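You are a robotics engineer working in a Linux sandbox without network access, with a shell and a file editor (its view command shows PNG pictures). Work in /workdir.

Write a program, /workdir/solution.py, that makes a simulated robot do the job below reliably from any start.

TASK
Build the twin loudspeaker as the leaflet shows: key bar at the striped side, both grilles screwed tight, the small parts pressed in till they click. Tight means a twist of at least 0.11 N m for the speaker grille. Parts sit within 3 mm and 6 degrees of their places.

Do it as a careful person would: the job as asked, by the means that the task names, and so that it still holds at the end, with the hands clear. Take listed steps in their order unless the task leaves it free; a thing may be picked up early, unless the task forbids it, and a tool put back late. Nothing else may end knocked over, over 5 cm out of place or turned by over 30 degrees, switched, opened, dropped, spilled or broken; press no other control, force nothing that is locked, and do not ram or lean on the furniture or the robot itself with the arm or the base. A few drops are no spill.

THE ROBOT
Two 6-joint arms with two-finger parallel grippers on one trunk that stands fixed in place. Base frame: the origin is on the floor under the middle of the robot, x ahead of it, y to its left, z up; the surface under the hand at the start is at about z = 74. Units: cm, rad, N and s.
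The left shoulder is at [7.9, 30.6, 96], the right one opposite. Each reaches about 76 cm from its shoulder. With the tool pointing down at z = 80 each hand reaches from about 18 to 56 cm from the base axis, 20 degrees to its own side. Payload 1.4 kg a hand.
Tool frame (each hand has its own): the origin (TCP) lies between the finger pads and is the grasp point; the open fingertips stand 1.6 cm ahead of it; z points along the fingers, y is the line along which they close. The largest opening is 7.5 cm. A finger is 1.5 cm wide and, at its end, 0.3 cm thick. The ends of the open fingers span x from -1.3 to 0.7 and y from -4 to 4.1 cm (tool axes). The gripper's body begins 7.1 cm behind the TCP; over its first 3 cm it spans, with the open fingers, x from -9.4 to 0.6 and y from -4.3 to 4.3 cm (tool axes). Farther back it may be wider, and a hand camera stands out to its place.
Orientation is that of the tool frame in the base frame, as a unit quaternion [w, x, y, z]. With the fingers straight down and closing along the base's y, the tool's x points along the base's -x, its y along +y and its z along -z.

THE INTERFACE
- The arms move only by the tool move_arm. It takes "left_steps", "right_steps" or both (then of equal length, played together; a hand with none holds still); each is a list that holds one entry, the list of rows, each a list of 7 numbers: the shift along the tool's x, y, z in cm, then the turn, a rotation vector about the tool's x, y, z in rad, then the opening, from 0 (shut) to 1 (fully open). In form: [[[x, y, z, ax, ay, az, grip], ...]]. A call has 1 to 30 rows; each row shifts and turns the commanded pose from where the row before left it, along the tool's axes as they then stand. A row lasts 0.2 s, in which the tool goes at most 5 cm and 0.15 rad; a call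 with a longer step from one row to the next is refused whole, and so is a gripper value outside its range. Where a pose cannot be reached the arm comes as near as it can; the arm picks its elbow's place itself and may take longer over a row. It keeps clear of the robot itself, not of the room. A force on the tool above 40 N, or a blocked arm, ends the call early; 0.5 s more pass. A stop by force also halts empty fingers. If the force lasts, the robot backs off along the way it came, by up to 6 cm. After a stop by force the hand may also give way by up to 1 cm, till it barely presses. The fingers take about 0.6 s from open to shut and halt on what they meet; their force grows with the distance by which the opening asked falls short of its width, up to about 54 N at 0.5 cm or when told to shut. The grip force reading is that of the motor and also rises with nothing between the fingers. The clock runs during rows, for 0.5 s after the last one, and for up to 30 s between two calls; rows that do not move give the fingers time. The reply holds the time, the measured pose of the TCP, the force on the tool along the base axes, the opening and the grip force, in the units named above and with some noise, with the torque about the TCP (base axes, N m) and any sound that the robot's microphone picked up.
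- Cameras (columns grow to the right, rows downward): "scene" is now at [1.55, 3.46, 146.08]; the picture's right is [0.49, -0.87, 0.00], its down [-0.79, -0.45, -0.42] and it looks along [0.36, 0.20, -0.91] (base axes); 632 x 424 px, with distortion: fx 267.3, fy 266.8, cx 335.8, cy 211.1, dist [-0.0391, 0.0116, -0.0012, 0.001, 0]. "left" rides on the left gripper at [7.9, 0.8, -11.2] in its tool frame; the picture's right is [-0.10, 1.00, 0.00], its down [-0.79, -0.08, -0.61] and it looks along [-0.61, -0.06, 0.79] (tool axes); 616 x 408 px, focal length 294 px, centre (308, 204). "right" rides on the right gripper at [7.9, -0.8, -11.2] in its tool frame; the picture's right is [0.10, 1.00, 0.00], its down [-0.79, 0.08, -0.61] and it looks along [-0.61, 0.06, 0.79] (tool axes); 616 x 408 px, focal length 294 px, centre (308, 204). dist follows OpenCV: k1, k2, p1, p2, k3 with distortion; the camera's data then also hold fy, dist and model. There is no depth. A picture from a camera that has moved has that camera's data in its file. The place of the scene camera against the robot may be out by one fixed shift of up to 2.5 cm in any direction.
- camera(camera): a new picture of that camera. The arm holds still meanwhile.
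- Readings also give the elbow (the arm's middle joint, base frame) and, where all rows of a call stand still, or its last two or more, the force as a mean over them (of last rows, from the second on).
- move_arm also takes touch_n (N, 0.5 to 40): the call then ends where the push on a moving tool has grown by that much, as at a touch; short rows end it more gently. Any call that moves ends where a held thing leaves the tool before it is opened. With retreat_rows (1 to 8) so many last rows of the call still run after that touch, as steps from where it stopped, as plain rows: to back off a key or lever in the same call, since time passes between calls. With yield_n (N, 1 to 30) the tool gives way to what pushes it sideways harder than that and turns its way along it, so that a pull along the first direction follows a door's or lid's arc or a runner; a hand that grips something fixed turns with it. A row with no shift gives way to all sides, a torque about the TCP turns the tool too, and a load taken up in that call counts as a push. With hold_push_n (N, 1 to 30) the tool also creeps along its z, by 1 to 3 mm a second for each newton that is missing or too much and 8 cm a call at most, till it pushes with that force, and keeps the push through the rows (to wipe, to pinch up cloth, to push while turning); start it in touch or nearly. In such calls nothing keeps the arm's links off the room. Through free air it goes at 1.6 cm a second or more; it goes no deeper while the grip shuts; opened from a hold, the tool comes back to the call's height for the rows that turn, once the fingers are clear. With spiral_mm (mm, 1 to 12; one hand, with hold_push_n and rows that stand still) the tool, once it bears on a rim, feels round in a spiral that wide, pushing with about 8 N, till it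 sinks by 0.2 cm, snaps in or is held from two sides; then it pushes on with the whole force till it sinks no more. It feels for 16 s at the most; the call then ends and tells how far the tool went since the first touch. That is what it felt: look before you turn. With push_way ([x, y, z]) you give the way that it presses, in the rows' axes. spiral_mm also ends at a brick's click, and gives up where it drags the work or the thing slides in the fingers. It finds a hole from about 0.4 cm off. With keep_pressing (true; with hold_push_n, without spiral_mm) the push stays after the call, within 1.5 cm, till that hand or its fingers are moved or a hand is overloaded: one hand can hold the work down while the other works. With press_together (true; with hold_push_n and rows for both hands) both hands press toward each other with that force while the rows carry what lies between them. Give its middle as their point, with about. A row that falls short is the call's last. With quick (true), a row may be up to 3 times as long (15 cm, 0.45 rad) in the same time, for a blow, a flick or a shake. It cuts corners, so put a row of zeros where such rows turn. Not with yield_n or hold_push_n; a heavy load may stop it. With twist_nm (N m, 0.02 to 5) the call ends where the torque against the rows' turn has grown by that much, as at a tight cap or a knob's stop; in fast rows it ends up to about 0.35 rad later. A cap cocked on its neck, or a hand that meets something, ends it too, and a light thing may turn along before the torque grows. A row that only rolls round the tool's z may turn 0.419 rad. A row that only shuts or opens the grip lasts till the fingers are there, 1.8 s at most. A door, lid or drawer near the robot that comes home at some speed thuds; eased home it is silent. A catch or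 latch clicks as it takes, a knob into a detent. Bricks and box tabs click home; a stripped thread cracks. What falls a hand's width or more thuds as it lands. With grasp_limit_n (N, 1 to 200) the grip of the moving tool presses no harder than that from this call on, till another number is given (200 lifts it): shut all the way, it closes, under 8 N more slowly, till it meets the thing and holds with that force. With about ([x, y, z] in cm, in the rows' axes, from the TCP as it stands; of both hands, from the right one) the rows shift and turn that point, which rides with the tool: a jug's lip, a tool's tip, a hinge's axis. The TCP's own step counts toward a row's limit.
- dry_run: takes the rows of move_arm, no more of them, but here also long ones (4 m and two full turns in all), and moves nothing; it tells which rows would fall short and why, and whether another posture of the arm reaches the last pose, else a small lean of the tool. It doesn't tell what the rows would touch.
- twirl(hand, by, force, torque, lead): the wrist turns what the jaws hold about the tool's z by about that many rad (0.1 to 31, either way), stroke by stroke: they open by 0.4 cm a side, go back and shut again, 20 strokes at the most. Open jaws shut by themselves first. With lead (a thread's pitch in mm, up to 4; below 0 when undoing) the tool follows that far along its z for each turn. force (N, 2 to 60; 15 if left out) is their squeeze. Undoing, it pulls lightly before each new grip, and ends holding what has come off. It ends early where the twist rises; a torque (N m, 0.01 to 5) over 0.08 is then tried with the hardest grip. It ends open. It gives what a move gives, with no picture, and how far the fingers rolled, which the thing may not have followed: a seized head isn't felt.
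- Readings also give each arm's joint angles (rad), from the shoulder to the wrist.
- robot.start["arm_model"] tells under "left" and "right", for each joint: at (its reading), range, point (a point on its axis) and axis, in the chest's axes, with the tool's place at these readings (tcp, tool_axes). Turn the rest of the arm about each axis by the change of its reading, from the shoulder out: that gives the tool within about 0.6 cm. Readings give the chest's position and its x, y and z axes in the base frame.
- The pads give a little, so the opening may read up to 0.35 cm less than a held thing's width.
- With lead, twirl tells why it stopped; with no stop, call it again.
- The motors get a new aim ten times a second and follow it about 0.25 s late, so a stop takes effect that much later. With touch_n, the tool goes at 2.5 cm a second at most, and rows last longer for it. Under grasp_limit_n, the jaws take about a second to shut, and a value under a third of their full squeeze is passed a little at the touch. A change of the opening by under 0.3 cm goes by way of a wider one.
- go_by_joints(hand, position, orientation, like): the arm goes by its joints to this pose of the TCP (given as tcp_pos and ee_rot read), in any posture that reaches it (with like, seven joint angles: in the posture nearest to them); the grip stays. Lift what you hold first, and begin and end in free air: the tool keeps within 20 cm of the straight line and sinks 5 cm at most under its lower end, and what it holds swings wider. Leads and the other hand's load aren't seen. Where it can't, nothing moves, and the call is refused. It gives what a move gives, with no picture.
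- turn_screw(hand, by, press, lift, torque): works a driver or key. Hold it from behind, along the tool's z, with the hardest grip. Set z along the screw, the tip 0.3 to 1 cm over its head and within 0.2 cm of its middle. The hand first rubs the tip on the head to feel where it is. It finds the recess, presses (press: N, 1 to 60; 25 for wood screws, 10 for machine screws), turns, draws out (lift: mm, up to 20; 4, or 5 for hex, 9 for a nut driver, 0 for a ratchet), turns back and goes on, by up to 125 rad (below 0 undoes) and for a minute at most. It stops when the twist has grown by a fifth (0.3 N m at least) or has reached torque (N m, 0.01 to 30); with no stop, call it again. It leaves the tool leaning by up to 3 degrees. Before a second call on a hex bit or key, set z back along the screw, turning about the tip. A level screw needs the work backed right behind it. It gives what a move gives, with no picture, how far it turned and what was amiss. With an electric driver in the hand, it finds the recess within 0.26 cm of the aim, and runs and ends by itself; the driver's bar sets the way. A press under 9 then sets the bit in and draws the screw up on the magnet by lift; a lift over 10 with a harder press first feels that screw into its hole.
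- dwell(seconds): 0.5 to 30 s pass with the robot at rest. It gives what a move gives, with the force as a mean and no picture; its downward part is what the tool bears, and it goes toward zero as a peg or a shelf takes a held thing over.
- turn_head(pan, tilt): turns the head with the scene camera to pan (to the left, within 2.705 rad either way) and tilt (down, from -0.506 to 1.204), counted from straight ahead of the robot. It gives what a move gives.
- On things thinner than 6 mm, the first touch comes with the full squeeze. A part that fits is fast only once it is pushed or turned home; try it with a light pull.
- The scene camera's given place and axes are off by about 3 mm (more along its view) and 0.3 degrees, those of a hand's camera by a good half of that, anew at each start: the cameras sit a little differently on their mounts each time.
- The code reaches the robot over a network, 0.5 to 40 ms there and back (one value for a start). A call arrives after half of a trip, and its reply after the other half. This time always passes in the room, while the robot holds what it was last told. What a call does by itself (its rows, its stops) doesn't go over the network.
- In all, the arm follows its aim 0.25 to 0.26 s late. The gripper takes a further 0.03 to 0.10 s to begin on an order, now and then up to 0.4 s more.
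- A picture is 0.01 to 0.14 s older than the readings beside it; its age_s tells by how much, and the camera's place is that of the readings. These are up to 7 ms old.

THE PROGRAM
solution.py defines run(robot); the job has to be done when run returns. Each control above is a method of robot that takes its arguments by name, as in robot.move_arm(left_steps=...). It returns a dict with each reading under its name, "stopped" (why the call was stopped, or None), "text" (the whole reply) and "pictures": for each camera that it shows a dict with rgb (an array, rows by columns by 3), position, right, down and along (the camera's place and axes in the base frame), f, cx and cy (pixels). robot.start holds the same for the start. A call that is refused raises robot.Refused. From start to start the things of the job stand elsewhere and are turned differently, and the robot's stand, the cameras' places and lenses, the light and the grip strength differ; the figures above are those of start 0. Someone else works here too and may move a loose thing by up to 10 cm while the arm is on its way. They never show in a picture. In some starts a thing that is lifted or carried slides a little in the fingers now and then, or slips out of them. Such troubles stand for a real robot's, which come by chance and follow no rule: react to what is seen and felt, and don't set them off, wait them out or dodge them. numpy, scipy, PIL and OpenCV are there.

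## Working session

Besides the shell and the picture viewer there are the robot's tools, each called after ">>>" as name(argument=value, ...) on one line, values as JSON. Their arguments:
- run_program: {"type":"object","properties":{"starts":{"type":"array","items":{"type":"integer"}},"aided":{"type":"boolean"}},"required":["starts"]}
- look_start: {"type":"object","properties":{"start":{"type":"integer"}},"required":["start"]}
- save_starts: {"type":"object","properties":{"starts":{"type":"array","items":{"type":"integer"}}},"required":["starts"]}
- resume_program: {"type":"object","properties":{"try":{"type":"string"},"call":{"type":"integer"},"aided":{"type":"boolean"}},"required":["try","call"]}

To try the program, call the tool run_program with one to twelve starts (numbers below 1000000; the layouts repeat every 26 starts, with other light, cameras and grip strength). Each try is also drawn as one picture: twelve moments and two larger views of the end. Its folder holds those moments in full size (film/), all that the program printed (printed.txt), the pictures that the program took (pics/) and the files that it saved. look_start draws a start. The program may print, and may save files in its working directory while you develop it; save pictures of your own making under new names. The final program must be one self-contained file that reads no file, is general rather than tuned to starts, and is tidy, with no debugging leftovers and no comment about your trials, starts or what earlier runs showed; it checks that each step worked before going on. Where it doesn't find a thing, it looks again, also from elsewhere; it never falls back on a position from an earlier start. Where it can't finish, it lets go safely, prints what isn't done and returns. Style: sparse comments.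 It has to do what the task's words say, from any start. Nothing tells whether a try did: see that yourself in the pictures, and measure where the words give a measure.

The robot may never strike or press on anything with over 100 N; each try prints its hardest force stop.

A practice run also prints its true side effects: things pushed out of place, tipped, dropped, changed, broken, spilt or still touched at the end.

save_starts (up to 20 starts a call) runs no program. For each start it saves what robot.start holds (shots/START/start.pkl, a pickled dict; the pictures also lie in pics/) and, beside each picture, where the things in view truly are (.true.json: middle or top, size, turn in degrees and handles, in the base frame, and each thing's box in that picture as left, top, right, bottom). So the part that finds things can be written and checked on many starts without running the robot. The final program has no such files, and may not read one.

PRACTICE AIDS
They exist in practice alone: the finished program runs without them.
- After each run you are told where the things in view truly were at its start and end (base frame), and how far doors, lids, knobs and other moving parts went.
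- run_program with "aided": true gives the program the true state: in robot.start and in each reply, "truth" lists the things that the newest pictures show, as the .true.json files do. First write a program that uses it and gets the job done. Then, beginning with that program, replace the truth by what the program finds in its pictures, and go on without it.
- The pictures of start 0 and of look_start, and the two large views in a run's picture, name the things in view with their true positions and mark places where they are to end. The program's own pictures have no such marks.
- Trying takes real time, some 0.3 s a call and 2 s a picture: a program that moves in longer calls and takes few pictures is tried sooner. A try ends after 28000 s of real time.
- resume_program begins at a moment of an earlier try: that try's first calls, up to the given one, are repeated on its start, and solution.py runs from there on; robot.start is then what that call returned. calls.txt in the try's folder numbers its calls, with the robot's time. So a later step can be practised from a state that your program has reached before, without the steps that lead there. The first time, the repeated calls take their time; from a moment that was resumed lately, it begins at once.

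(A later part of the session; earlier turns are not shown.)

```bash
cd /workdir && cat src/h_find.py src/i_sight.py src/e_belief.py
```

```text
# ---------------------------------------------------------------- telling things from the table
# Colours are logarithmic and taken against the table's: brightness from and to, red and blue tint,
# the least and most of that tint, and its scatter.

PAINTS = {
    "teal": (-1.3, 0.1, -0.82, 0.32, 0.5, 1.3, 0.09), "navy": (-1.0, -0.1, -0.37, 0.51, 0.6, 1.2, 0.06),
    "blue": (-0.9, 0.15, -0.62, 0.78, 0.6, 1.15, 0.08), "slate": (-1.3, -0.3, -0.08, 0.25, 0.6, 1.2, 0.04),
    "black": (-2.5, -0.6, -0.07, 0.23, 0.3, 1.4, 0.06), "red": (-1.3, -0.15, 0.9, 0.07, 0.3, 1.3, 0.08),
    "orange": (-1.5, 0.05, 0.45, -0.55, 0.4, 1.7, 0.1), "yellow": (-0.8, 0.15, 0.13, -0.93, 0.3, 1.25, 0.08),
    "green": (-1.2, -0.2, -0.75, -0.24, 0.4, 1.4, 0.1), "cream": (-0.5, 0.6, -0.015, 0.08, None, 1.2, 0.017),
    "foam": (-0.55, 0.55, -0.03, 0.14, None, 1.15, 0.02), "white": (-0.4, 0.75, -0.04, 0.18, None, 1.1, 0.02),
    "silver": (-0.6, 0.7, -0.095, 0.215, 0.6, 1.25, 0.04), "steel": (-1.15, 0.45, -0.07, 0.19, 0.0, 1.15, 0.035),
    "mirror": (-0.9, 0.2, -0.08, 0.19, 0.0, 1.15, 0.035), "dim": (-1.6, 0.2, -0.03, 0.1, 0.0, 1.5, 0.3),
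    "gold": (-1.2, 0.3, 0.2, -0.55, 0.3, 1.3, 0.08), "mirrored table": (-0.9, 0.45, -0.07, 0.19, 0.0, 0.4, 0.04),
}


def fill(image, uv, value=1):
    cv2.fillConvexPoly(image, cv2.convexHull(np.rint(np.clip(uv, -3000, 3000) * 8).astype(np.int32)), value, shift=3)
    return image


def grown(mask, by):
    return cv2.dilate(mask.astype(np.uint8), cv2.getStructuringElement(cv2.MORPH_ELLIPSE, (2 * by + 1,) * 2)) > 0


def ramp(x, lo, hi):
    return np.clip((x - lo) / (hi - lo), 0, 1)


def silhouette(view, kind, pose):
    mask = np.zeros((view.h, view.w), np.uint8)
    for P, _ in kind.shape.lumps:
        Q = view.cam.inv(pose(P))
        if Q[:, 2].max() > 1:
            fill(mask, view.lens(Q))
    return mask > 0


class Colours:
    """A view's colours against those of the table around."""

    def __init__(self, view, seed):
        L = np.log(view.soft + 6)
        F = np.dstack([L.mean(2), L[..., 0] - L[..., 1], L[..., 2] - L[..., 1]])
        warm = seed & (F[..., 2] < -0.06) & (np.abs(F[..., 1]) < 0.15)
        usual = np.median(F[warm], 0) if warm.sum() > 300 else np.array([4.8, 0.0, -0.19])
        D, limits = F - usual, (0.08, -0.6, 0.6)
        for _ in range(2):
            bare = (norm(D[..., 1:]) < limits[0]) & (D[..., 0] > limits[1]) & (D[..., 0] < limits[2]) & ~view.blind
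            sums = cv2.resize(np.dstack([F * bare[..., None], bare]).astype(np.float32), None, fx=0.25, fy=0.25,
                              interpolation=cv2.INTER_AREA)
            sums = cv2.GaussianBlur(sums, (0, 0), 3 if view.dist is not None else 7) + 1e-3 * np.r_[usual, 1].astype(np.float32)
            D, limits = F - cv2.resize(sums[..., :3] / sums[..., 3:], F.shape[1::-1]), (0.045, -0.25, 0.1)
        self.D = D
        tint, light = norm(D[..., 1:]), D[..., 0]
        self.fore = np.max([ramp(tint + 0.04 * np.minimum(light, 0), 0.05, 0.1), ramp(-light, 0.8, 1.1),
                            ramp(light, 0.1, 0.22) * ramp(D[..., 2], 0.01, 0.035)], 0)

    def fits(self, paint, window=np.s_[:, :]):
        lo, hi, red, blue, least, most, scatter = PAINTS[paint]
        light, tint, way = self.D[window][..., 0], self.D[window][..., 1:], np.array([red, blue], np.float32)
        share = np.clip(tint @ way / (way @ way), np.clip(1.9 * light, 0, 0.85) if least is None else least, most)
        off = norm(tint - share[..., None] * way) / scatter
        return np.exp(-0.5 * (off ** 2 + ((light - np.clip(light, lo, hi)) / 0.12) ** 2))

    def worth(self, paint, window):
        fit, fore = self.fits(paint, window), self.fore[window]
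        return (fore * (1.25 * fit - 0.25) + (1 - fore) * (0.9 * fit - 1)).astype(np.float32)


class Guess:
    def __init__(self, name, pose, score, share):
        self.name, self.pose, self.score, self.share, self.match = name, pose, score, share, 0.0

    @property
    def value(self):
        return self.score * (0.3 + self.match)


class Patch:
    """A part of a view in which to try out what stands there."""

    def __init__(self, view, colours, middle, half, hidden):
        self.view, self.colours, self.middle = view, colours, np.asarray(middle, float)
        self.corner = np.rint(self.middle).astype(int) - half
        self.size = 2 * half + 1
        lo, hi = np.clip(self.corner, 0, [view.w, view.h]), np.clip(self.corner + self.size, 0, [view.w, view.h])
        self.window = np.s_[lo[1]:hi[1], lo[0]:hi[0]]
        self.inner = np.s_[lo[1] - self.corner[1]:hi[1] - self.corner[1], lo[0] - self.corner[0]:hi[0] - self.corner[0]]
        self.open = self.padded(~hidden[self.window])
        self.maps = {}

    def padded(self, image):
        out = np.zeros((self.size, self.size), np.float32)
        out[self.inner] = image
        return out

    def worth(self, paint):
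        if paint not in self.maps:
            self.maps[paint] = self.padded(self.colours.worth(paint, self.window)) * self.open
        return self.maps[paint]

    def render(self, kind, pose):
        image, paints = np.zeros((self.size, self.size), np.uint8), sorted(kind.paints)
        order = 1 if pose.inv(self.view.cam.p)[2] > kind.centre[2] else -1
        for P, paint in kind.shape.lumps[::order]:
            uv = self.view.project(pose(P)) - self.corner
            fill(image, uv - 0.4 * unit(uv - uv.mean(0)), paints.index(paint) + 1)
        paints = ["mirrored table" if paint == "mirror" and pose.tilt < 0.3 else paint for paint in paints]
        return [(paint, (image == i + 1).astype(np.float32)) for i, paint in enumerate(paints)]

    def judge(self, name, pose, slide=0):
        """How much of the picture's colour it explains, at its best shift within slide pixels."""
        layers = self.render(KINDS[name], pose)
        inner = np.s_[slide:self.size - slide, slide:self.size - slide]
        total = sum(cv2.matchTemplate(self.worth(paint), mask[inner], cv2.TM_CCORR) for paint, mask in layers)
        v, u = np.unravel_index(total.argmax(), total.shape)
        centre = pose(KINDS[name].centre)
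        pose = pose.shifted(self.view.at_height(self.view.project(centre) + [u - slide, v - slide], centre[2]) - centre)
        whole = sum(mask for _, mask in layers)
        seen = (whole[inner] * self.open[v:v + self.size - 2 * slide, u:u + self.size - 2 * slide]).sum()
        guess = Guess(name, pose, total[v, u], total[v, u] / max(seen, 1))
        guess.seen = seen / max(whole.sum(), 1)
        return guess

    def guesses(self, name, slide, toppled, floor):
        kind, out = KINDS[name], []
        for R in kind.rests[1:] if toppled else kind.rests[:1]:
            level = abs(R[2, 2]) > 0.999
            span = kind.period if level else 2 * PI
            for yaw in np.arange(0, max(span, 0.1), PI / (16 if kind.size > 10 else 8)):
                high = kind.resting(0, 0, R, floor)(kind.centre)[2]
                out.append(self.judge(name, kind.resting(*self.view.at_height(self.middle, high)[:2], rz(yaw) @ R, floor), slide))
        return out

    def refine(self, guess, others):
        kind = KINDS[guess.name]
        lean = 0.002 if guess.pose.tilt < 0.01 else 0.06
        turn = 0.25 if kind.period or lean > 0.01 else 0.01
        fit = track(self.view, kind.shape, guess.pose, prior_info([0.5, 0.5, 0.06 + lean, lean, lean, turn]), others,
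                    (5, 4, 3, 2, 1.5, 1.5) if self.size > 60 else (3, 2, 1.5, 1.5))
        guess = self.judge(guess.name, fit.pose)
        guess.match, guess.fit = fit.match, fit
        return guess


def identify(view, colours, blob, hidden, names, others=(), topple=True, floor=TABLE):
    """The likeliest thing behind a blob of pixels, or None."""
    v, u = np.nonzero(blob)
    middle = np.array([u.mean(), v.mean()])
    scale = view.f[0] / (view.cam.inv(view.at_height(middle, floor + 1))[2])
    area = len(u) / scale ** 2
    shares = {paint: colours.fits(paint, (v, u)).mean() for paint in PAINTS}
    names = [name for name in names if area > 0.03 * KINDS[name].radius ** 2
             and max(shares[paint] for paint in KINDS[name].paints) > 0.15]
    if not names:
        return None
    slide = int(min(max(np.ptp(u), np.ptp(v)) / 2, 45) + 3)
    patches = {name: Patch(view, colours, middle, int(1.25 * KINDS[name].radius * scale) + slide + 2, hidden) for name in names}
    best = None
    for toppled in (False, True)[:1 + topple]:
        found = sorted((g for name in names for g in patches[name].guesses(name, slide, toppled, floor)), key=lambda g: -g.score)
        for guess in found[:8 if toppled else 4]:
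            if guess.score > max(0.7 * found[0].score, 0.6 * best.score if best else 0):
                guess = patches[guess.name].refine(guess, others)
                if best is None or guess.value > best.value * (1.2 if toppled and best.pose.tilt < 0.01 else 1):
                    best = guess
        if best and best.match > 0.7 and best.score > 0.65 * len(u):
            break
    return best


# ---------------------------------------------------------------- looking

LARGE = ("case", "rack", "baffle", "leaflet")
SMALL = [name for name in KINDS if name not in LARGE]


def blobs(mask, least):
    n, labels, stats, _ = cv2.connectedComponentsWithStats(mask.astype(np.uint8))
    return [labels == i for i in 1 + np.argsort(-stats[1:, 4]) if stats[i, 4] >= least]


def hull_of(mask):
    return cv2.convexHull(cv2.findNonZero(mask.astype(np.uint8)))[:, 0]


class Sight:
    """Keeps the list of things up to date from pictures."""

    def __init__(self, robot):
        self.robot, self.belief = robot, Belief()
        self.arms = [Arm(robot, side, self.belief) for side in SIDES]
        self.head = Head(robot, self.belief)
        self.things, self.table = self.belief.things, None

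    def named(self, name):
        return [t for t in self.things if t.name == name]

    def add(self, name, pose, spread):
        return Thing(self.belief, name, pose, spread)

    def forget(self, thing):
        self.things.remove(thing)
        self.belief.release(thing.at)

    def inland(self, P):
        """How far points lie inside the table's edge."""
        way = unit(np.roll(self.table, -1, 0) - self.table)
        off = np.asarray(P)[..., None, :2] - self.table
        return (way[:, 0] * off[..., 1] - way[:, 1] * off[..., 0]).min(-1)

    def covers(self, view, centre, radius, but=None):
        """The things that may hide what stands at centre."""
        ray, out = centre - view.cam.p, []
        for t in self.things:
            pose = t.pose
            d = pose(t.kind.centre) - view.cam.p
            along = np.clip(d @ ray / (ray @ ray), 0, 1)
            if t is not but and norm(d - along * ray) < t.kind.radius + radius:
                near = but is not None and (t is but.parent or t.parent is but or t.parent is but.parent is not None)
                out.append((t.shape, pose, (-0.012 if t.kind.size > 10 else 0.03) if near else 0.12))
        return out

    def observe(self, view, thing, least=0.45):
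        fit = thing.sight(view, self.covers(view, thing.centre, thing.kind.radius, thing), least)
        if fit.good:
            thing.accept(view, fit)
        return fit

    def mask_robot(self, view):
        mask = np.zeros((view.h, view.w), np.uint8)
        if view.owner is self.head:
            fill(mask, view.project(np.array([(x, y, 96) for x in (2, 14.3) for y in (-37, 37)])))
        for arm in self.arms:
            if arm is not view.owner:
                joints, _, tool = chain(arm.side, arm.q + arm.bent(arm.q))
                bones = [joints[0], joints[2], joints[3], joints[4], tool([-3, 0, -7]), tool([5, 0, -10]), tool.p]
                for a, b in zip(bones, bones[1:]):
                    Q = view.cam.inv(np.array([p + 6 * d for p in (a, b) for d in np.r_[np.eye(3), -np.eye(3)]]))
                    if Q[:, 2].min() > 3:
                        fill(mask, view.lens(Q))
        view.blind = view.blind | (mask > 0)

    def on_table(self, view, margin=0.0):
        uv = np.dstack(np.meshgrid(np.arange(0, view.w, 4) + 1.5, np.arange(0, view.h, 4) + 1.5))
        P = view.at_height(uv, TABLE)
        inside = self.inland(P) if self.table is not None else 1 - np.abs((P[..., :2] - [47, 0]) / [17, 35]).max(-1)
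        return (cv2.resize(inside.astype(np.float32), None, fx=4, fy=4)[:view.h, :view.w] > margin) & ~view.blind

    def colours(self, view):
        if view.colours is None:
            self.mask_robot(view)
            view.colours = Colours(view, self.on_table(view))
        return view.colours

    def find_table(self, view):
        bare = cv2.morphologyEx((self.colours(view).fore < 0.3).astype(np.uint8), cv2.MORPH_OPEN, np.ones((5, 5)))
        top = blobs(bare, 5000)
        if not top:
            raise Trouble("the table isn't in sight")
        P = view.at_height(hull_of(top[0]), TABLE)[:, :2].astype(np.float32)
        self.table = cv2.convexHull(cv2.boxPoints(cv2.minAreaRect(P)))[:, 0].astype(float)

    def find_leaflet(self, view):
        colours = self.colours(view)
        paper = blobs(cv2.morphologyEx((colours.fits("white") * (colours.D[..., 0] > 0.2) * ~view.blind > 0.2).astype(np.uint8),
                                       cv2.MORPH_CLOSE, np.ones((3, 3))), 1500)
        for blob in paper:
            P = view.at_height(hull_of(blob), TABLE)[:, :2]
            foot = P[np.argsort(P[:, 0])][0]
            legs = [(b - a) * np.sign(b[1] - a[1]) for a, b in zip(P, np.roll(P, 1, 0)) if max(a[0], b[0]) < foot[0] + 20]
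            if self.inland(foot) > 0 and legs:
                way = unit(max(legs, key=lambda d: d[1]))
                base = flat(0, 0, np.arctan2(-way[0], way[1]))
                Q = P @ base.R[:2, :2]
                front = Q[Q[:, 0] < Q[:, 0].min() + 2]
                pose = base @ Pose([Q[:, 0].min(), (front[:, 1].min() + front[:, 1].max()) / 2, 0])
                return self.note_down(view, "leaflet", pose, 0.7)

    def note_down(self, view, name, pose, spread):
        """A new thing, tied to the camera that saw it."""
        thing = self.add(name, pose, 3.0)
        if pose.tilt < 0.01:
            thing.local = flat(*pose.p[:2], pose.yaw, pose.p[2] if pose.p[2] > TABLE + 0.35 else TABLE)
        across = np.linalg.svd([pose.p - view.cam.p])[2][1:]
        self.belief.know(across @ thing.expected(view)[0][:3], across @ (pose.p - thing.local.p), [spread, spread])
        view.owner.place_camera(view)
        return thing

    def find_large(self, view):
        colours, area = self.colours(view), self.on_table(view)
        for name, paint in (("case", "teal"), ("rack", "navy"), ("baffle", "slate")):
            hidden = view.blind | self.taken(view, [t for t in self.things if t.name in LARGE and t.name != "leaflet"], 0)
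            mask = (colours.fits(paint) > 0.3) & area & ~hidden & ~self.taken(view, self.named("leaflet") * (name != "case"), 0)
            found = [identify(view, colours, blob, hidden, [name], topple=False) for blob in blobs(mask, 400)[:2]]
            best = max(filter(None, found), key=lambda g: g.value, default=None)
            if best and best.share > 0.3 and not self.named(name):
                self.note_down(view, name, best.pose, 0.25).stir(0, 0.02)

    def taken(self, view, things, margin):
        mask = np.zeros((view.h, view.w), bool)
        for t in things:
            mask |= silhouette(view, t.kind, t.pose)
        return grown(mask, margin) if margin else mask

    def find_small(self, view, known, within, topple=True):
        """Guesses for whatever shows on the table besides the known things."""
        colours = self.colours(view)
        hidden = ~self.on_table(view, 1.5) | self.taken(view, known, 2)
        todo, out = blobs((colours.fore > 0.5) & ~hidden, 3), []
        while todo:
            blob = todo.pop(0)
            v, u = np.nonzero(blob)
            spot = view.at_height([u.mean(), v.mean()], TABLE + 1)
            area = len(u) * (view.cam.inv(spot)[2] / view.f[0]) ** 2
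            if norm(spot - view.cam.p) > within or not 0.3 < area < 120:
                continue
            others = [c for c in self.covers(view, spot, 3) if any(c[0] is t.shape and norm(c[1].p - t.pose.p) < 1e-6 for t in known)]
            guess = identify(view, colours, blob, hidden, SMALL, others, topple)
            if guess and guess.share > 0.15 and guess.seen > 0.25:
                out.append(guess)
                hidden = hidden | grown(silhouette(view, KINDS[guess.name], guess.pose), 2)
                todo += [b for b in blobs(blob & ~hidden, 3) if b.sum() < len(u)]
        return out


# ---------------------------------------------------------------- what is believed

class Belief:
    """One Kalman filter over the errors of the arms and cameras and the poses of all things."""

    def __init__(self):
        self.x, self.P, self.things, self.spare = np.zeros(0), np.zeros((0, 0)), [], []

    def restart(self, x, P):
        self.x, self.P, self.things[:], self.spare = x.copy(), P.copy(), [], []

    def block(self, sigma):
        n, m = len(self.x), len(sigma)
        if not self.spare:
            self.x, self.P = np.pad(self.x, (0, m)), np.pad(self.P, (0, m))
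        at = self.spare.pop() if self.spare else slice(n, n + m)
        self.reset(at, sigma)
        return at

    def release(self, at):
        self.spare.append(at)

    def reset(self, at, sigma):
        self.P[at] = self.P[:, at] = 0
        self.loosen(at, sigma)

    def loosen(self, at, sigma):
        self.P[at, at] += np.diag(np.square(sigma))

    def loosen_along(self, at, way):
        way = np.pad(way, (0, 3))
        self.P[at, at] += np.outer(way, way)

    def fade(self, at, keep, sigma):
        self.x[at] *= keep
        self.P[at] *= keep
        self.P[:, at] *= keep
        self.loosen(at, np.asarray(sigma) * np.sqrt(1 - keep ** 2))

    def rows(self, *parts):
        G = np.zeros((len(parts[0][1]), len(self.x)))
        for at, J in parts:
            G[:, at] += J
        return G

    def spread(self, G):
        return G @ self.P @ G.T

    def redefine(self, at, G):
        """From now on the states at stand for G x."""
        self.P[at] = G @ self.P
        self.P[:, at] = self.P @ G.T

    def know(self, G, change, sigma):
        """G x is found to be off by change, give or take sigma."""
        K = self.P @ G.T @ np.linalg.inv(self.spread(G) + np.diag(np.square(sigma)))
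        self.update(K @ change, K @ G @ self.P)

    def learn(self, G, S, change, info):
        """G x had the covariance S, and a measurement with that information has moved it by change."""
        K = self.P @ G.T @ np.linalg.inv(S)
        self.update(K @ change, K @ (S - np.linalg.inv(np.linalg.inv(S) + info)) @ K.T)

    def update(self, step, gain):
        self.x += step
        self.P -= (gain + gain.T) / 2
        for thing in self.things:
            thing.local = thing.local.nudged(self.x[thing.at])
            self.x[thing.at] = 0


def carried(point, to):
    """Maps a small shift and turn about point to the same motion about to."""
    T = np.eye(6)
    T[:3, 3:] = -skew(to - point)
    return T
```

```bash
cd /workdir && cat src/d_parts.py src/c_hand.py; cat lg.sh dev/t2.py dev/t3.py dev/dbg.py mk.sh
```

```text
# ---------------------------------------------------------------- the parts
# Each frame has its origin under the part's middle. The case's striped side faces -y.

POSTS = [(a * 9.9, b * 4.4) for a in (-1, 1) for b in (1, -1)]
COLLARS = [(-6.4, 1.2), (6.4, 1.2)]
KEYS = {"red": -5.0, "white": -2.2, "yellow": 0.6, "knob": 4.6}
SOCKET = (-2.2, 0.5)
DECK = 4.4


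def case_shape():
    S = Shape().paint("teal").box(0, 0, 11.1, 5.6, 0, 0.4)
    for s in (1, -1):
        S.box(0, s * 5.69, 11.3, 0.11, 0, 5).box(s * 11.19, 0, 0.11, 5.8, 0, 5)
    S.pen(1, LIGHT, TEAL).rect(0, 0, 11.28, 5.78, 5, 0.4)
    S.pen(0.7, LIGHT).rect(0, 0, 11.055, 5.555, 5, 0.3, hole=True)
    S.paint(None)
    for x, y in POSTS:
        S.box(x, y, 0.795, 0.795, 0.4, 4.41).pen(1, LIGHT).rect(x, y, 0.795, 0.795, 4.41, 0.25)
        S.pen(1.5, LIGHT).rect(x, y, 0.29, 0.29, 4.41, 0.05, hole=True)
    S.pen(0.7, LIGHT)
    for x, y, u, v, half in ((5, 3.8, 2.79, 1.47, 0.45), (-5, 3.8, 2.79, 1.47, 0.45), (-4.8, -1.4, 3.79, 2.13, 0.7)):
        for a in (1, -1):
            for b in (1, -1):
                for bar in ((x + a * u, y + b * (v - half + 0.09), 0.09, half),
                            (x + a * (u - half + 0.09), y + b * v, half, 0.09)):
                    S.box(*bar, 0.4, 1.31).rect(*bar, 1.31, 0.1)
    for a in (1, -1):
        S.ring(4.8 + a * 2.7, -1.4 + a * 1.7, 0.29, 0.85)
    return S


def baffle_shape(loose):
    S = Shape().paint("slate")
    holes = [(*c, 1.955) for c in COLLARS] + [(0, 3.3, 1.03), (0, -0.5, 1.03)] + [(*p, 0.32) for p in POSTS]
    S.box(0, 0, 10.94, 5.44, 0.02, 0.48, holes)
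    if loose:
        S.pen(1, LIGHT, DARK).rect(0, 0, 10.94, 5.44, 0.48, 0.2).pen(1, DARK).rect(0, 0, 10.94, 5.44, 0.02, 0.2)
    for x, y, r in holes:
        S.pen(1 if r > 1 else 2, LIGHT, DARK if loose else ANY).ring(x, y, r, 0.48, hole=True)
        if loose:
            S.pen(1, DARK).ring(x, y, r, 0.02, hole=True)
    S.pen(0.6, LIGHT)
    for x, y in COLLARS:
        S.drum(x, y, 2.495, 0.48, 0.92, 2.31).ring(x, y, 2.495, 0.92).ring(x, y, 2.31, 0.92, hole=True)
    S.box(0, -3.8, 6.6, 1.2, 0.48, 1.4).rect(0, -3.8, 6.6, 1.2, 1.4, 0.3)
    for name, x in KEYS.items():
        S.pen(2, LIGHT).ring(x, -3.8, 0.32, 1.4, hole=True)
        if name != "knob":
            S.pen(1.2, LIGHT).ring(x, -3.8, 0.72, 1.4, hole=True).ring(x, -3.8, 0.91, 1.4)
    return S


def pin_shape(paint, cue, r, z0, z1, bevel):
    """A round head on a stem with a ball end."""
    S = Shape(0.12).paint("dim").lump(np.r_[circle(0, 0, 0.25, 0), circle(0, 0, 0.25, z0)])
    S.paint("mirror" if paint == "silver" else paint).drum(0, 0, r - 0.015, z0, z1 - bevel)
    S.paint(paint).drum(0, 0, r - bevel, z1 - bevel, z1 - 0.5 * bevel)
    S.paint(None).drum(0, 0, 0.22, 0.2, z0).drum(0, 0, 0.14, 0.07, 0.2)
    if bevel > 0.1:
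        S.pen(1, ANY, cue, rounded=1.55 * bevel).ring(0, 0, r, z1).pen(0.4).ring(0, 0, r - bevel, z1)
        S.pen(0.5, LIGHT, cue).ring(0, 0, r, z1 - bevel)
    else:
        S.pen(1.5, ANY if paint == "silver" else LIGHT, cue).ring(0, 0, r - 0.3 * bevel, z1 - 0.3 * bevel)
    weight = 0.5 if paint == "silver" else 1
    S.pen(weight, ANY, cue, True, 0.03).ring(0, 0, r, z0).pen(weight, cue).flank(0, 0, r, z0, r, z1 - 0.13)
    return S.flank(0, 0, 0.25, 0.2, 0.25, z0).pen(2 * weight, ANY, cue, True, 0.24).ring(0, 0, 0.25, 0)


def tube_shape():
    S = Shape(0.16).paint("orange").drum(0, 0, 0.98, 0, 2.8).turned(1.35, 2.8, 3.4, ORANGE, rounded=0.12)
    S.pen(1, ORANGE).flank(0, 0, 0.98, 0.1, 0.98, 2.8).pen(1, ANY, ORANGE, True).ring(0, 0, 0.98, 0)
    return S.pen(1, LIGHT).ring(0, 0, 0.825, 3.4, hole=True)


def tweeter_shape():
    S = Shape(0.16).paint("steel").drum(0, 0, 0.98, 0, 1.11).turned(1.35, 1.11, 1.73, ANY, ANY, 0.13)
    S.pen(0.5).flank(0, 0, 0.98, 0.1, 0.98, 1.11).pen(0.5, under=True).ring(0, 0, 0.98, 0)
    S.paint("black").lump(np.r_[circle(0, 0, 0.78, 1.73), circle(0, 0, 0.45, 2.07), [(0, 0, 2.2)]])
    return S.paint(None).drum(0, 0, 0.6, 1.73, 1.98).pen(1.5, LIGHT).ring(0, 0, 0.79, 1.73, hole=True)


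def driver_shape():
    S = Shape(0.22).paint("steel").drum(0, 0, 1.28, 0, 1.02).pen(0.5).flank(0, 0, 1.28, 0, 1.28, 1.02).ring(0, 0, 1.28, 0)
    S.paint("black").lump(np.r_[circle(0, 0, 1.3, 1.02), circle(0, 0, 2.06, 2.31)]).turned(2.2, 2.31, 3, DARK)
    S.paint(None).drum(0, 0, 1.28, 1.02, 2.31).drum(0, 0, 1.65, 1.7, 2.31)
    return S.flank(0, 0, 1.3, 1.02, 2.06, 2.31).pen(1, ANY, DARK, True).ring(0, 0, 1.28, 1.02)


def grille_shape():
    return Shape().paint("cream").turned(2.95, 0, 1.0, ANY).drum(0, 0, 2.5, 1.0, 1.12)


def pad_shape():
    return Shape(0.2).paint("foam").block(2.5, 1.2, 0.05, 1.95, ANY, 0.05).pen(0.5).uprights(0, 0, 2.5, 1.2, 0.1, 1.9)


def battery_shape():
    S = Shape(0.22).paint("blue").block(3.5, 1.86, 0, 1.8, BLUE, 0.55)
    return S.paint("white").box(0, 0, 0.82, 1.22, 1.7, 1.8).pen(1, BLUE).rect(0, 0, 0.82, 1.22, 1.8, hole=True)


def radio_shape():
    S = Shape(0.12).paint("gold").box(0, 0, 0.15, 0.6, 0, 0.6).pen(0.5, ANY, YELLOW, True).rect(0, 0, 0.15, 0.6, 0.03)
    S.paint("red").box(0, 0, 0.92, 1.3, 0.6, 0.7)
    S.pen(1, ANY, RED, True).rect(0, 0, 0.92, 1.3, 0.62).pen(1, ANY, RED).rect(0, 0, 0.92, 1.3, 0.7)
    S.box(0, 0, 0.8, 1.12, 0.7, 1.35).pen(1, LIGHT, RED).rect(0, 0, 0.8, 1.12, 1.35)
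    return S.paint("steel").box(0, 0, 0.61, 0.82, 1.35, 1.38).pen(1.5, RED).rect(0, 0, 0.61, 0.82, 1.38, hole=True)


def amplifier_shape():
    S = Shape(0.18).paint("green").box(0, 0, 3.3, 2.3, 0, 0.16)
    S.pen(1, LIGHT, GREEN).rect(0, 0, 3.3, 2.3, 0.16, 0.15).pen(1, ANY, GREEN, True).rect(0, 0, 3.3, 2.3, 0, 0.15)
    S.paint("steel").box(0.5, 0, 1.11, 1.11, 0.16, 1.35).pen(0.6, GREY).rect(0.5, 0, 1.11, 1.11, 0.16)
    S.pen(0.6, LIGHT).rect(0.5, 0, 1.11, 1.11, 1.35)
    S.paint("black").box(*SOCKET, 0.44, 0.95, 0.16, 0.83).pen(1, LIGHT, GREY).rect(*SOCKET, 0.44, 0.95, 0.83)
    S.pen(1, DARK).rect(*SOCKET, 0.44, 0.95, 0.16).pen(1, LIGHT).rect(*SOCKET, 0.17, 0.63, 0.83, 0.02, hole=True)
    for s in (1, -1):
        S.pen(1.5, GREEN).ring(s * 2.7, s * 1.7, 0.21, 0.16, hole=True)
    for y in (-0.55, -1.52):
        S.drum(2.65, y, 0.36, 0.16, 1.3).pen(0.4, GREY).ring(2.65, y, 0.36, 1.3).flank(2.65, y, 0.36, 0.16, 0.36, 1.3)
    return S


def rack_shape():
    return Shape(0.3).paint("navy").block(10.05, 4.38, 0, 1.17, BLUE)


def leaflet_shape():
    S = Shape().paint("white").lump([(x, y, z) for y in (-21, 21) for x, z in ((0, 0), (15, 24.5), (18, 0))]).paint(None)
    for u in np.arange(12) / 12:
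        S.box(9 + 7 * u, 0, 9 - 7 * u, 20.7, 25 * u, 25 * u + 2.1)
    return S


class Kind:
    """period is the turn about z that leaves the part as it was, 0 for a round one.
    A grip is a point between the pads, the way they close (None for any), the width, and how far out on the fingers."""

    def __init__(self, shape, count, period, grips=(), mass=0.01):
        self.shape, self.count, self.period, self.grips, self.mass = shape, count, period, grips, mass
        self.hull = np.concatenate([P for P, _ in shape.lumps])
        self.size = np.ptp(self.hull, axis=0).max()
        bulk = [np.ptp(P, axis=0).prod() for P, _ in shape.lumps]
        self.centre = np.average([P.mean(0) for P, _ in shape.lumps], 0, bulk)
        self.radius = norm(self.hull - self.centre).max()
        self.skin = np.r_[self.hull, shape.E[::4, :3]] if self.size > 4.5 else self.hull
        self.paints = {colour for _, colour in shape.lumps}
        self.rests = [np.eye(3)]
        for turn, span in ((rx, 181), (ry, 181 if period else 0)):
            ways = [turn(a) for a in np.radians(np.arange(-2, span + 4, 2))]
            high = [((self.centre - self.hull) @ R[2]).max() for R in ways]
            self.rests += [ways[i] for i in range(8, len(ways) - 1) if high[i - 1] > high[i] <= high[i + 1]]

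    def resting(self, x, y, R, floor=TABLE):
        """The pose with the centre over x, y and the lowest point on the floor."""
        return Pose(np.r_[[x, y] - (R @ self.centre)[:2], floor - (self.hull @ R[2]).min() * (R[2, 2] < 0.9999)], R)


def kinds():
    def round_kind(shape, count, z, width, out):
        return Kind(shape, count, 0, [((0, 0, z), None, width, out)])

    walls = [((x, s * 5.67, 4.0), PI / 2, 0.25, 0.6) for s in (1, -1) for x in (0, -2, 2, -4, 4, -6, 6)]
    walls += [((s * 11.17, y, 3.7), 0, 0.25, 0.6) for s in (1, -1) for y in (0, -1.5, 1.5)]
    out = {
        "case": Kind(case_shape(), 1, 2 * PI, walls, 0.27),
        "rack": Kind(rack_shape(), 1, PI),
        "leaflet": Kind(leaflet_shape(), 1, 2 * PI),
        "baffle": Kind(baffle_shape(True), 1, 2 * PI, [((x, -3.8, 1.05), PI / 2, 2.4, 1.15) for x in (0, -1.5, 1.5, -3, 3)], 0.12),
        "pad": Kind(pad_shape(), 2, PI, [((0, 0, 1.5), 0, 5.0, 1.0), ((0, 0, 1.3), PI / 2, 2.4, 0.8)]),
        "battery": Kind(battery_shape(), 1, PI, [((0, 0, 1.0), PI / 2, 3.7, 0.9), ((0, 0, 1.0), 0, 7.0, 0.9)], 0.06),
        "amplifier": Kind(amplifier_shape(), 1, 2 * PI, [((0.5, 0, 0.9), way, 2.2, 1.1) for way in (PI / 2, 0)], 0.02),
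        "radio": Kind(radio_shape(), 1, PI, [((0, 0, 1.15), PI / 2, 2.24, 1.33), ((0, 0, 1.15), 0, 1.6, 1.33)]),
        "rivet": round_kind(pin_shape("cream", ANY, 0.695, 1.355, 1.98, 0.14), 4, 1.65, 1.4, 1.2),
        "driver": round_kind(driver_shape(), 2, 2.8, 4.4, 1.33),
        "grille": round_kind(grille_shape(), 2, 0.65, 5.9, 1.2),
        "tube": round_kind(tube_shape(), 1, 3.1, 2.7, 1.2),
        "tweeter": round_kind(tweeter_shape(), 1, 1.42, 2.7, 1.2),
        "knob": round_kind(pin_shape("silver", ANY, 1.06, 0.82, 2.15, 0.07), 1, 1.6, 2.1, 1.05),
    }
    for name, cue in (("yellow", YELLOW), ("white", ANY), ("red", RED)):
        out[name] = round_kind(pin_shape(name, cue, 0.69, 0.82, 1.55, 0.06), 1, 1.22, 1.4, 1.2)
    return out


KINDS = kinds()
SEATED_BAFFLE = baffle_shape(False)


# ---------------------------------------------------------------- the hand

OPEN = 7.5
TIP = 1.58


def finger_shape(width):
    """The outlines of both fingers as their own camera sees them."""
    S = Shape(0.14).pen(1, DARK)
    outer = [(0.593, 0.31, 1.4), (0.593, 0.782, -1.2), (0.593, 2.041, -4.2)]
    inner = [(-4.483, 0.189, -3), (-2.554, 0.088, -0.6), (-1.704, 0.046, 0.4), (-0.777, 0.013, 1.2)]
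    for s in (1, -1):
        for line in (outer, inner, [(0.593, 0.24, 1.503), (0.593, 0.02, 1.503)]):
            P = ((np.array(line) + [0, width / 2, 0]) * [1, s, 1])[::-s]
            for a, b in zip(P, P[1:]):
                S.line(a, b, 0.01)
    return S


def gripper_mask(view, mount, width):
    """The pixels of a hand camera that its own gripper covers."""
    mask = np.zeros((view.h, view.w), np.uint8)
    mask[284:] = 1
    tip = [(0.6, 0, 1.5), (0.6, 0.28, 1.5), (-0.4, 0, 1.55), (-0.4, 0.28, 1.55)]
    mid = [(0.6, 0.1, -1.2), (0.6, 0.78, -1.2), (-1.68, 0.05, 0.4), (-3.05, 0.12, -1.2)]
    root = [(0.6, 2.3, -4.8), (0.6, 2.65, -5.5), (0.6, 2.65, -7), (0.6, 0.3, -5.5), (-6.6, 0.3, -5.5)]
    for s in (1, -1):
        for part in (tip + mid, mid + root):
            pts = (np.array(part) + [0, width / 2, 0]) * [1, s, 1]
            cv2.fillConvexPoly(mask, cv2.convexHull(np.rint(view.lens(mount.inv(pts))).astype(np.int32)), 1)
    return cv2.dilate(mask, np.ones((3, 3), np.uint8)) > 0


def finger_surface():
    pts = []
    for i, z in enumerate(np.r_[np.arange(TIP, -3, -0.22), -3.3, -3.8, -4.3, -4.8, -5.4, -6]):
        back = np.interp(z, [-7, -5.5, 0.4, 1.2, TIP], [-7.2, -6.6, -1.7, -0.8, -0.45])
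        thick = np.interp(z, [-5.5, -1.2, TIP], [2.6, 0.78, 0.28])
        xs = np.linspace(back, 0.6, 2 if i % 3 else int(min(2.5 + (0.6 - back) / 0.8, 6)))
        pts += [(x, thick, z) for x in xs] + [(x, 0, z) for x in (back, 0.6)]
    return np.array(pts)


FINGER = finger_surface()


def finger_points(width):
    one = FINGER + [0, width / 2, 0]
    return np.r_[one, one * [1, -1, 1]]


def body_points(side):
    """Points of the gripper's body, wrist and camera, and how much room each needs around it."""
    body = [(x, y, -7.1) for x in (-9.4, -7, -4.5, -2, 0.7) for y in (-5.5, -3.3, -1.1, 1.1, 3.3, 5.5)]
    body += [(x, y, -10.2) for x in (-9.4, 0.7) for y in (-5.5, 0, 5.5)]
    wrist = [(-4.4, 0, z) for z in (-14, -18, -22, -26)]
    lens = cam_mount(side)([(x, y, z) for x in (-1.2, 1.2) for y in (-1.2, 1.2) for z in (-2.4, 0)])
    return np.r_[body, wrist, lens, [(2, 0, -13), (5, 0, -12.6)]], np.r_[[0.5] * 36, [5] * 4, [0.1] * 8, 1.2, 1.2]
#!/bin/bash
# lg.sh run [from to]: compact log
grep -v '^  File\|^    [a-z~^]\|^Traceback\|^<run_path>\|^     *[~^]' runs/$1/printed.txt | sed 's/match //g; s/ of / /g; s/array//g; s/  */ /g; s/999999999*//g; s/\[ /[/g' | awk '/^search/{n++; if(n>3) next} !/^search/{if(n>3) print "   (+" n-3 " searches)"; n=0} {print}' | cut -c1-${W:-170} | sed -n "${2:-1},${3:-9999}p"
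def run(robot):
    robot=Spy(robot);W=Job(robot)
    try:
        W.get_ready();print(W.things)
        print({k:len(W.named(k))-K.count for k,K in KINDS.items() if len(W.named(k))!=K.count});save(W,'inspected')
        W.attempt(W.bring_case);save(W,'case')
        for seat in W.plan:
            W.attempt(W.fit,seat);save(W,seat.name)
        W.finish();save(W,'end')
    except Exception: traceback.print_exc();save(W,'failed')
    flush()
def run(robot):
    robot=Spy(robot);W=load('/workdir/runs/030_start5/state_495.pkl',robot)
    try:
        seat=W.plan[4]
        arm,place,local=W.fetch(seat);thing=arm.held;host=seat.host
        goal=lambda h:(host.pose@local@thing.local.inv).shifted(h*UP)
        miss=lambda:thing.pose.minus(host.pose@local)
        W.carry(arm,host.pose@local,seat.depth+1.5,host)
        W.move_to(arm,goal(seat.depth+.6))
        for again in range(3):
            arm.settle(goal(seat.depth+.25),[.05,.05,.11],point=thing.local.p,turn=np.array([.022,.022,.012]))
            if again<2: W.look_held(arm,host)
        print('aligned',miss()[:3]*10,np.degrees(miss()[3:]))
        arm.glide(-.09*UP-miss()[:3],thing.local.p)
        print('lowered',miss()[:3]*10,np.degrees(miss()[3:]),arm.force);save(W,'lowered')
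        c=arm.clicks
        for f in (3,5,8,12,16):
            if arm.clicks==c:
                arm.bear(f,thing.local.p);print('bore',f,miss()[:3]*10,np.degrees(miss()[3:]),arm.force,robot.n);arm.view()
        arm.bear(1,thing.local.p);print('eased',miss()[:3]*10,np.degrees(miss()[3:]),arm.force,robot.n)
        W.look_held(arm,host);print('seen',miss()[:3]*10)
    except Exception: traceback.print_exc();save(W,'failed')
    flush()

import pickle,time,traceback,os
np.set_printoptions(precision=2,suppress=True,linewidth=190)
say=print
NAME={'push rivet':'rivet','speaker grille':'grille','speaker driver':'driver','bass tube':'tube','radio module':'radio','amplifier board':'amplifier','tweeter':'tweeter','red button':'red','yellow button':'yellow','white button':'white','damping pad':'pad','battery pack':'battery','speaker case':'case','baffle plate':'baffle','volume knob':'knob'}
class Spy:
    def __init__(s,robot,n=0): s.r=robot;s.n=n;s.start=robot.start;s.Refused=robot.Refused;s.log=[];s.truth=robot.start.get('truth',[]);s.W=None
    def __getattr__(s,k):
        f=getattr(s.r,k)
        def g(**kw):
            flush();s.n+=1;r=f(**kw)
            if 'truth' in r: s.truth=r['truth']
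            if k!='camera':
                lines=[l for l in r['text'].split('\n') if l.strip() and not l.startswith(('clock','left_','right_','chest','head pan','truth','stops so far')) and 'joints allow' not in l]
                if lines: print('  #%d'%s.n,k,' | '.join(lines)[:400])
                s.log.append((s.n,k,{a:b for a,b in kw.items() if 'steps' not in a},{a:b for a,b in r.items() if a not in('pictures','text','truth')}))
            return r
        return g
    def __getstate__(s): return {'n':s.n}
    def __setstate__(s,d): s.__dict__.update(d)
VIEWS=[];AIMS=[]
_view=Arm.view
def _v(self,pic=None):
    flush();v=_view(self,pic);VIEWS.append((self.robot.n,v,self.belief));return v
Arm.view=_v
_play=Arm.play
def _p(self,path,*a,**k):
    flush();ok=_play(self,path,*a,**k);AIMS.append((self.robot.n,self.side,ok,self.aim.copy(),self.q.copy(),self.bias.copy(),self.force.copy(),np.array(self.reply[self.side+'_ft_torque'])));return ok
Arm.play=_p
_rs=Arm.resync
def _r(self,q):
    a=self.q.copy();_rs(self,q);AIMS.append((self.robot.n,self.side,2,self.aim.copy(),self.q.copy(),self.bias.copy(),self.force.copy(),np.array(self.reply[self.side+'_ft_torque'])))
Arm.resync=_r
def flush():
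    while VIEWS:
        n,v,B=VIEWS.pop();k=1.5
        pickle.dump(dict(cam=(v.cam.p,v.cam.R),blind=np.packbits(v.blind),rgb=cv2.imencode('.png',v.rgb)[1],f=v.f,c=v.c,dist=v.dist,side=getattr(v.owner,'side','head'),
            things=[(t.name,t.pose.p,t.pose.R,t.sure,t.fitted,isinstance(t.parent,Arm)) for t in B.things]),open('v%04d.pkl'%n,'wb'))
        im=cv2.resize((255*(v.rgb/255.)**.75).astype(np.uint8),None,fx=k,fy=k,interpolation=cv2.INTER_CUBIC)
        for t in B.things:
            if t.name=='leaflet' or norm(t.centre-v.cam.p)>42: continue
            for u in v.outline(t.shape,t.pose,[(o.shape,o.pose,-.012) for o in B.things if o is not t and o.name in('case','baffle') and norm(o.centre-t.centre)<25])[1][::2]:
                cv2.circle(im,tuple(np.rint(((u+.5)*k-.5)*8).astype(int)),5,(255,0,255) if t.sure else (255,140,0),-1,cv2.LINE_AA,3)
        im=im[:450][::-1,::-1].copy();cv2.putText(im,str(n),(5,20),0,.7,(255,255,0),2)
        cv2.imwrite('o%04d.jpg'%n,im[...,::-1],[1,88])
def compare(W,truth,names=None):
    out=[]
    for t in truth:
        n=NAME.get(t['name'],t['name']);c=[u for u in W.things if u.name==n]
        if names and n not in names: continue
        if not c: out.append(n+' none');continue
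        def mid(u): H=u.kind.hull;return u.pose((H.min(0)+H.max(0))/2)
        u=min(c,key=lambda u:norm(mid(u)-t['centre']));per=u.kind.period
        out.append('%s %s%s'%(n[:4],np.round((mid(u)-t['centre'])*10).astype(int),' %.0f'%np.degrees(wrap(u.pose.yaw-np.radians(t['yaw']),per)) if per else ''))
    return '; '.join(out)
import io
class Pk(pickle.Pickler):
    def persistent_id(s,o):
        if isinstance(o,Spy): return ('robot',)
        if isinstance(o,Kind): return ('kind',[k for k in KINDS if KINDS[k] is o][0])
        if isinstance(o,Shape): return ('seated',) if o is SEATED_BAFFLE else ('shape',[k for k in KINDS if KINDS[k].shape is o][0])
        if isinstance(o,type) and o.__name__ in globals() and globals()[o.__name__] is o and o.__module__ not in('scipy.spatial.transform._rotation',): return ('class',o.__name__)
        if isinstance(o,dict) and 'pictures' in o: return ('reply',{k:v for k,v in o.items() if k not in('pictures','truth')})
def load(path,robot):
    class Up(pickle.Unpickler):
        def persistent_load(s,p):
            return robot if p[0]=='robot' else KINDS[p[1]] if p[0]=='kind' else SEATED_BAFFLE if p[0]=='seated' else KINDS[p[1]].shape if p[0]=='shape' else globals()[p[1]] if p[0]=='class' else p[1]
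    robot.n=int(path.split('_')[-1][:-4]);W=Up(open(path,'rb')).load()
    for a in W.arms: a.__dict__.setdefault('adrift',False);a.__dict__.setdefault('hold',None);a.__dict__.setdefault('clicks',0);a.__dict__.setdefault('drag',np.zeros(6))
    for t in W.things: t.__dict__.setdefault('clicked',False);t.__dict__.setdefault('astray',False)
    W.__dict__.setdefault('unseen',np.full(len(CELLS),.2));W.arms[0].body,W.arms[0].room=body_points('left');W.arms[1].body,W.arms[1].room=body_points('right')
    return W
def save(W,tag):
    flush();r=W.robot
    pickle.dump(AIMS,open('aims.pkl','wb'));Pk(open('state_%d.pkl'%r.n,'wb')).dump(W);print('== state',tag,'after call',r.n,'real %.0f s, cpu %.0f'%(time.time()-T0,time.process_time()))
T0=time.time()
#!/bin/bash
# concatenate src (+ an optional dev file that overrides run) into solution.py
cat src/*.py "$@" > solution.py; python -m py_compile solution.py
```

```bash
cd /workdir && sed -n 1,45p src/k_plan.py; ls runs | tail -12; cat sub.py lib.py; cat ov.py zo.py
```

```text
# ---------------------------------------------------------------- choosing grips and places

TURNS = (0, 0.3, -0.3, 0.6, -0.6, 0.9, -0.9, 1.2, -1.2, 1.5, -1.5, 1.85, -1.85)
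PITCHES = (0.17, 0.0, 0.32, -0.2, 0.46, 0.58, 0.7, 0.8, 0.9, -0.4, -0.55)
FAR_PITCHES = (0.7, 0.8, 0.88, 0.94, 0.98, 1.01, 1.04, 1.07, 1.1, 1.13)


class Seat:
    """Where a part belongs on its host, how deep it goes in and how much play it has there.
    press, for a part that clicks in, is the height at which fingertips push it home and how far apart.
    thread is how much further down a part screws. The finer the fit, the less the hand should lean,
    since its camera can't tell distance."""

    def __init__(self, name, on, at, depth, play, press=None, thread=0.0):
        self.name, self.on, self.local = name, on, Pose(at)
        self.depth, self.play, self.press, self.thread, self.thing = depth, play, press, thread, None
        self.short = 0.45 * depth if press else 0.05 if thread else 0.6
        self.lean = 0.3 if play < 0.15 else 0.6

    @property
    def host(self):
        return self.on.thing if isinstance(self.on, Seat) else self.on

    @property
    def pose(self):
        return self.host.pose @ self.local


class Grip:
    """A way to hold a thing: the tool's pose and the middle of the grip, in the thing's frame.
    The open hand may come at it askew, and leave it to the pads to turn it square."""

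    def __init__(self, arm, tool, point, width, cost, askew=Pose()):
        self.arm, self.tool, self.point, self.width, self.cost = arm, tool, np.array(point, float), width, cost
        self.strain, self.opening, self.askew = cost, None, askew

    @property
    def onset(self):
        return self.askew @ self.tool


class Place:
    """Where a held thing is to go, how far short of it the fingers let it come, and how wide they may open there."""
027_start2
028_start2
029_start2
030_start0
030_start14
030_start5
030_start7
031_start5
032_start28
032_start32
032_start41
032_start42
def sub(path, a, b, n=1):
    import glob
    path=glob.glob('/workdir/src/'+path+'*')[0] if '/' not in path else path
    s=open(path).read()
    assert s.count(a)>=1, (path, a)
    assert n==0 or s.count(a)==n, (path, a, s.count(a))
    open(path,'w').write(s.replace(a,b))
import glob,pickle,time,sys
for _f in sorted(glob.glob('/workdir/src/*.py')): exec(compile(open(_f).read(),_f,'exec'))
from mont import mont
from grid import grid
np.set_printoptions(precision=2,suppress=True,linewidth=170)
def draw(view,items,k=2,box=None,gam=.7,flip=True):
    im=cv2.resize((255*(view.rgb/255.)**gam).astype(np.uint8),None,fx=k,fy=k,interpolation=cv2.INTER_CUBIC)
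    for it in items:
        P,uv,n,w,cue=view.outline(*it)
        for u in uv: cv2.circle(im,tuple(np.rint(((u+.5)*k-.5)*8).astype(int)),6,(255,60,0),-1,cv2.LINE_AA,3)
    if box is not None:
        x0,y0,x1,y1=[int(max(0,b)*k) for b in box];im=im[y0:y1,x0:x1]
    return im[::-1,::-1].copy() if flip else im
def rectify(view,pose,z,hx,hy,k=60,gam=.7,st=1):
    xs=np.arange(-hx,hx,1/k);ys=np.arange(hy,-hy,-1/k)
    X,Y=np.meshgrid(xs,ys);uv=view.project(pose(np.stack([X,Y,np.full_like(X,z)],-1)))
    im=cv2.remap((255*(view.rgb/255.)**gam).astype(np.uint8),uv.astype(np.float32),None,cv2.INTER_CUBIC)
    for x in np.arange(-int(hx),hx,st):
        for y in np.arange(-int(hy),hy,st):
            cv2.circle(im,(int(round((x+hx)*k)),int(round((hy-y)*k))),2 if x*y==0 else 1,(255,0,0),-1)
    return im
def bundle(make,th,views,poses,free,reaches=(4,3,2,2,1.5,1.5),psig=(1,1,1,.1,.1,.1),tsig=.2,others=None):
    th=dict(th);th0=dict(th);poses=list(poses);p0=list(poses);m=len(free)
    for reach in reaches:
        S=make(**th);D=[make(**{**th,k:th[k]+1e-5}) for k in free]
        N=m+6*len(views);H=np.zeros((N,N));b=np.zeros(N);rs=[]
        for i,(v,pose) in enumerate(zip(views,poses)):
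            eye=pose.inv(v.cam.p);PA=S.edges(eye)[0]
            P,uv,n,w,cue=v.outline(S,pose,others[i] if others else ())
            from scipy.spatial import cKDTree
            idx=cKDTree(PA).query(P)[1]
            d,g=v.snap(uv,n,cue,reach);X=pose(P)
            dn=np.stack([((v.project(X+e*.01)-uv)*n).sum(1)*100 for e in np.eye(3)],1)
            J=np.zeros((len(P),N));J[:,m+6*i:m+6*i+6]=np.c_[dn,np.cross(X-pose.p,dn)]
            for j,Sd in enumerate(D):
                Pd=Sd.edges(eye)[0]
                if len(Pd)==len(PA): J[:,j]=((((Pd-PA)[idx]*1e5)@pose.R.T)*dn).sum(1)
            k=w*g*g/(g*g+25)/(1+(d/max(.5*reach,.6))**2)**2/.25
            H+=J.T@(J*k[:,None]);b+=J.T@(k*d);rs.append((w*g*g/(g*g+4)*np.exp(-(d/.9)**2)).sum()/w.sum())
            I=prior_info(psig);H[m+6*i:m+6*i+6,m+6*i:m+6*i+6]+=I;b[m+6*i:m+6*i+6]+=I@p0[i].minus(pose)
        for j,k in enumerate(free): H[j,j]+=1/tsig**2;b[j]+=(th0[k]-th[k])/tsig**2
        x=np.linalg.solve(H,b)
        for j,k in enumerate(free): th[k]+=x[j]
        poses=[p.nudged(x[m+6*i:m+6*i+6]) for i,p in enumerate(poses)]
    sd=np.sqrt(np.diag(np.linalg.inv(H)))
    print('match',np.array(rs));print(', '.join(f'{k}={th[k]:.3f}({sd[j]:.3f})' for j,k in enumerate(free)))
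    return th,poses
def hview(r,side,w=7.5):
    v=View(r['pictures'][side]);v.blind=gripper_mask(v,cam_mount(side),w);return v
import sys,glob,cv2,numpy as np
from mont import mont
d=glob.glob('runs/'+sys.argv[1])[0]
fs=[]
for a in sys.argv[2:]:
    if '-' in a:
        lo,hi=map(int,a.split('-'));fs+=[f for f in sorted(glob.glob(d+'/o*.jpg')) if lo<=int(f[-8:-4])<=hi]
    else: fs.append(d+'/o%04d.jpg'%int(a))
ims=[cv2.imread(f)[...,::-1] for f in fs]
n=len(ims);cols=1 if n==1 else 2 if n<=6 else 3
mont(ims,cols,'v/a.png',1 if n<=6 else 0.7)
print(n)
# zoomed crops around the fingertips: zo.py run n n ...
import sys,glob,cv2,numpy as np,pickle
from mont import mont
ns=[];import os;D=int(os.environ.get('D',0))
for a in sys.argv[1:]:
    if 'start' in a: d=glob.glob('runs/'+a)[0]
    elif '-' in a:
        lo,hi=map(int,a.split('-'));ns+=[(d,n) for n in sorted(int(f[-8:-4]) for f in glob.glob(d+'/o*.jpg')) if lo<=n<=hi]
    else: ns.append((d,min((int(f[-8:-4]) for f in glob.glob(d+'/o*.jpg')),key=lambda n:abs(n-int(a)))))
ims=[]
for d,n in ns:
    raw=cv2.imdecode(pickle.load(open(d+'/v%04d.pkl'%n,'rb'))['rgb'],1)[:300][::-1,::-1]
    raw=(255*(raw/255.)**.75).astype(np.uint8);o=cv2.imread(d+'/o%04d.jpg'%n)[...,::-1]
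    a=cv2.resize(raw[70+D:200+D,243:373],None,fx=2.4,fy=2.4,interpolation=cv2.INTER_CUBIC);b=cv2.resize(o[105+D*3//2:300+D*3//2,364:559],None,fx=1.6,fy=1.6,interpolation=cv2.INTER_CUBIC)
    im=np.vstack([a,b]);cv2.putText(im,str(n),(5,20),0,.7,(255,255,0),2);ims.append(im)
mont(ims,6 if len(ims)>6 else len(ims),'v/a.png')
```

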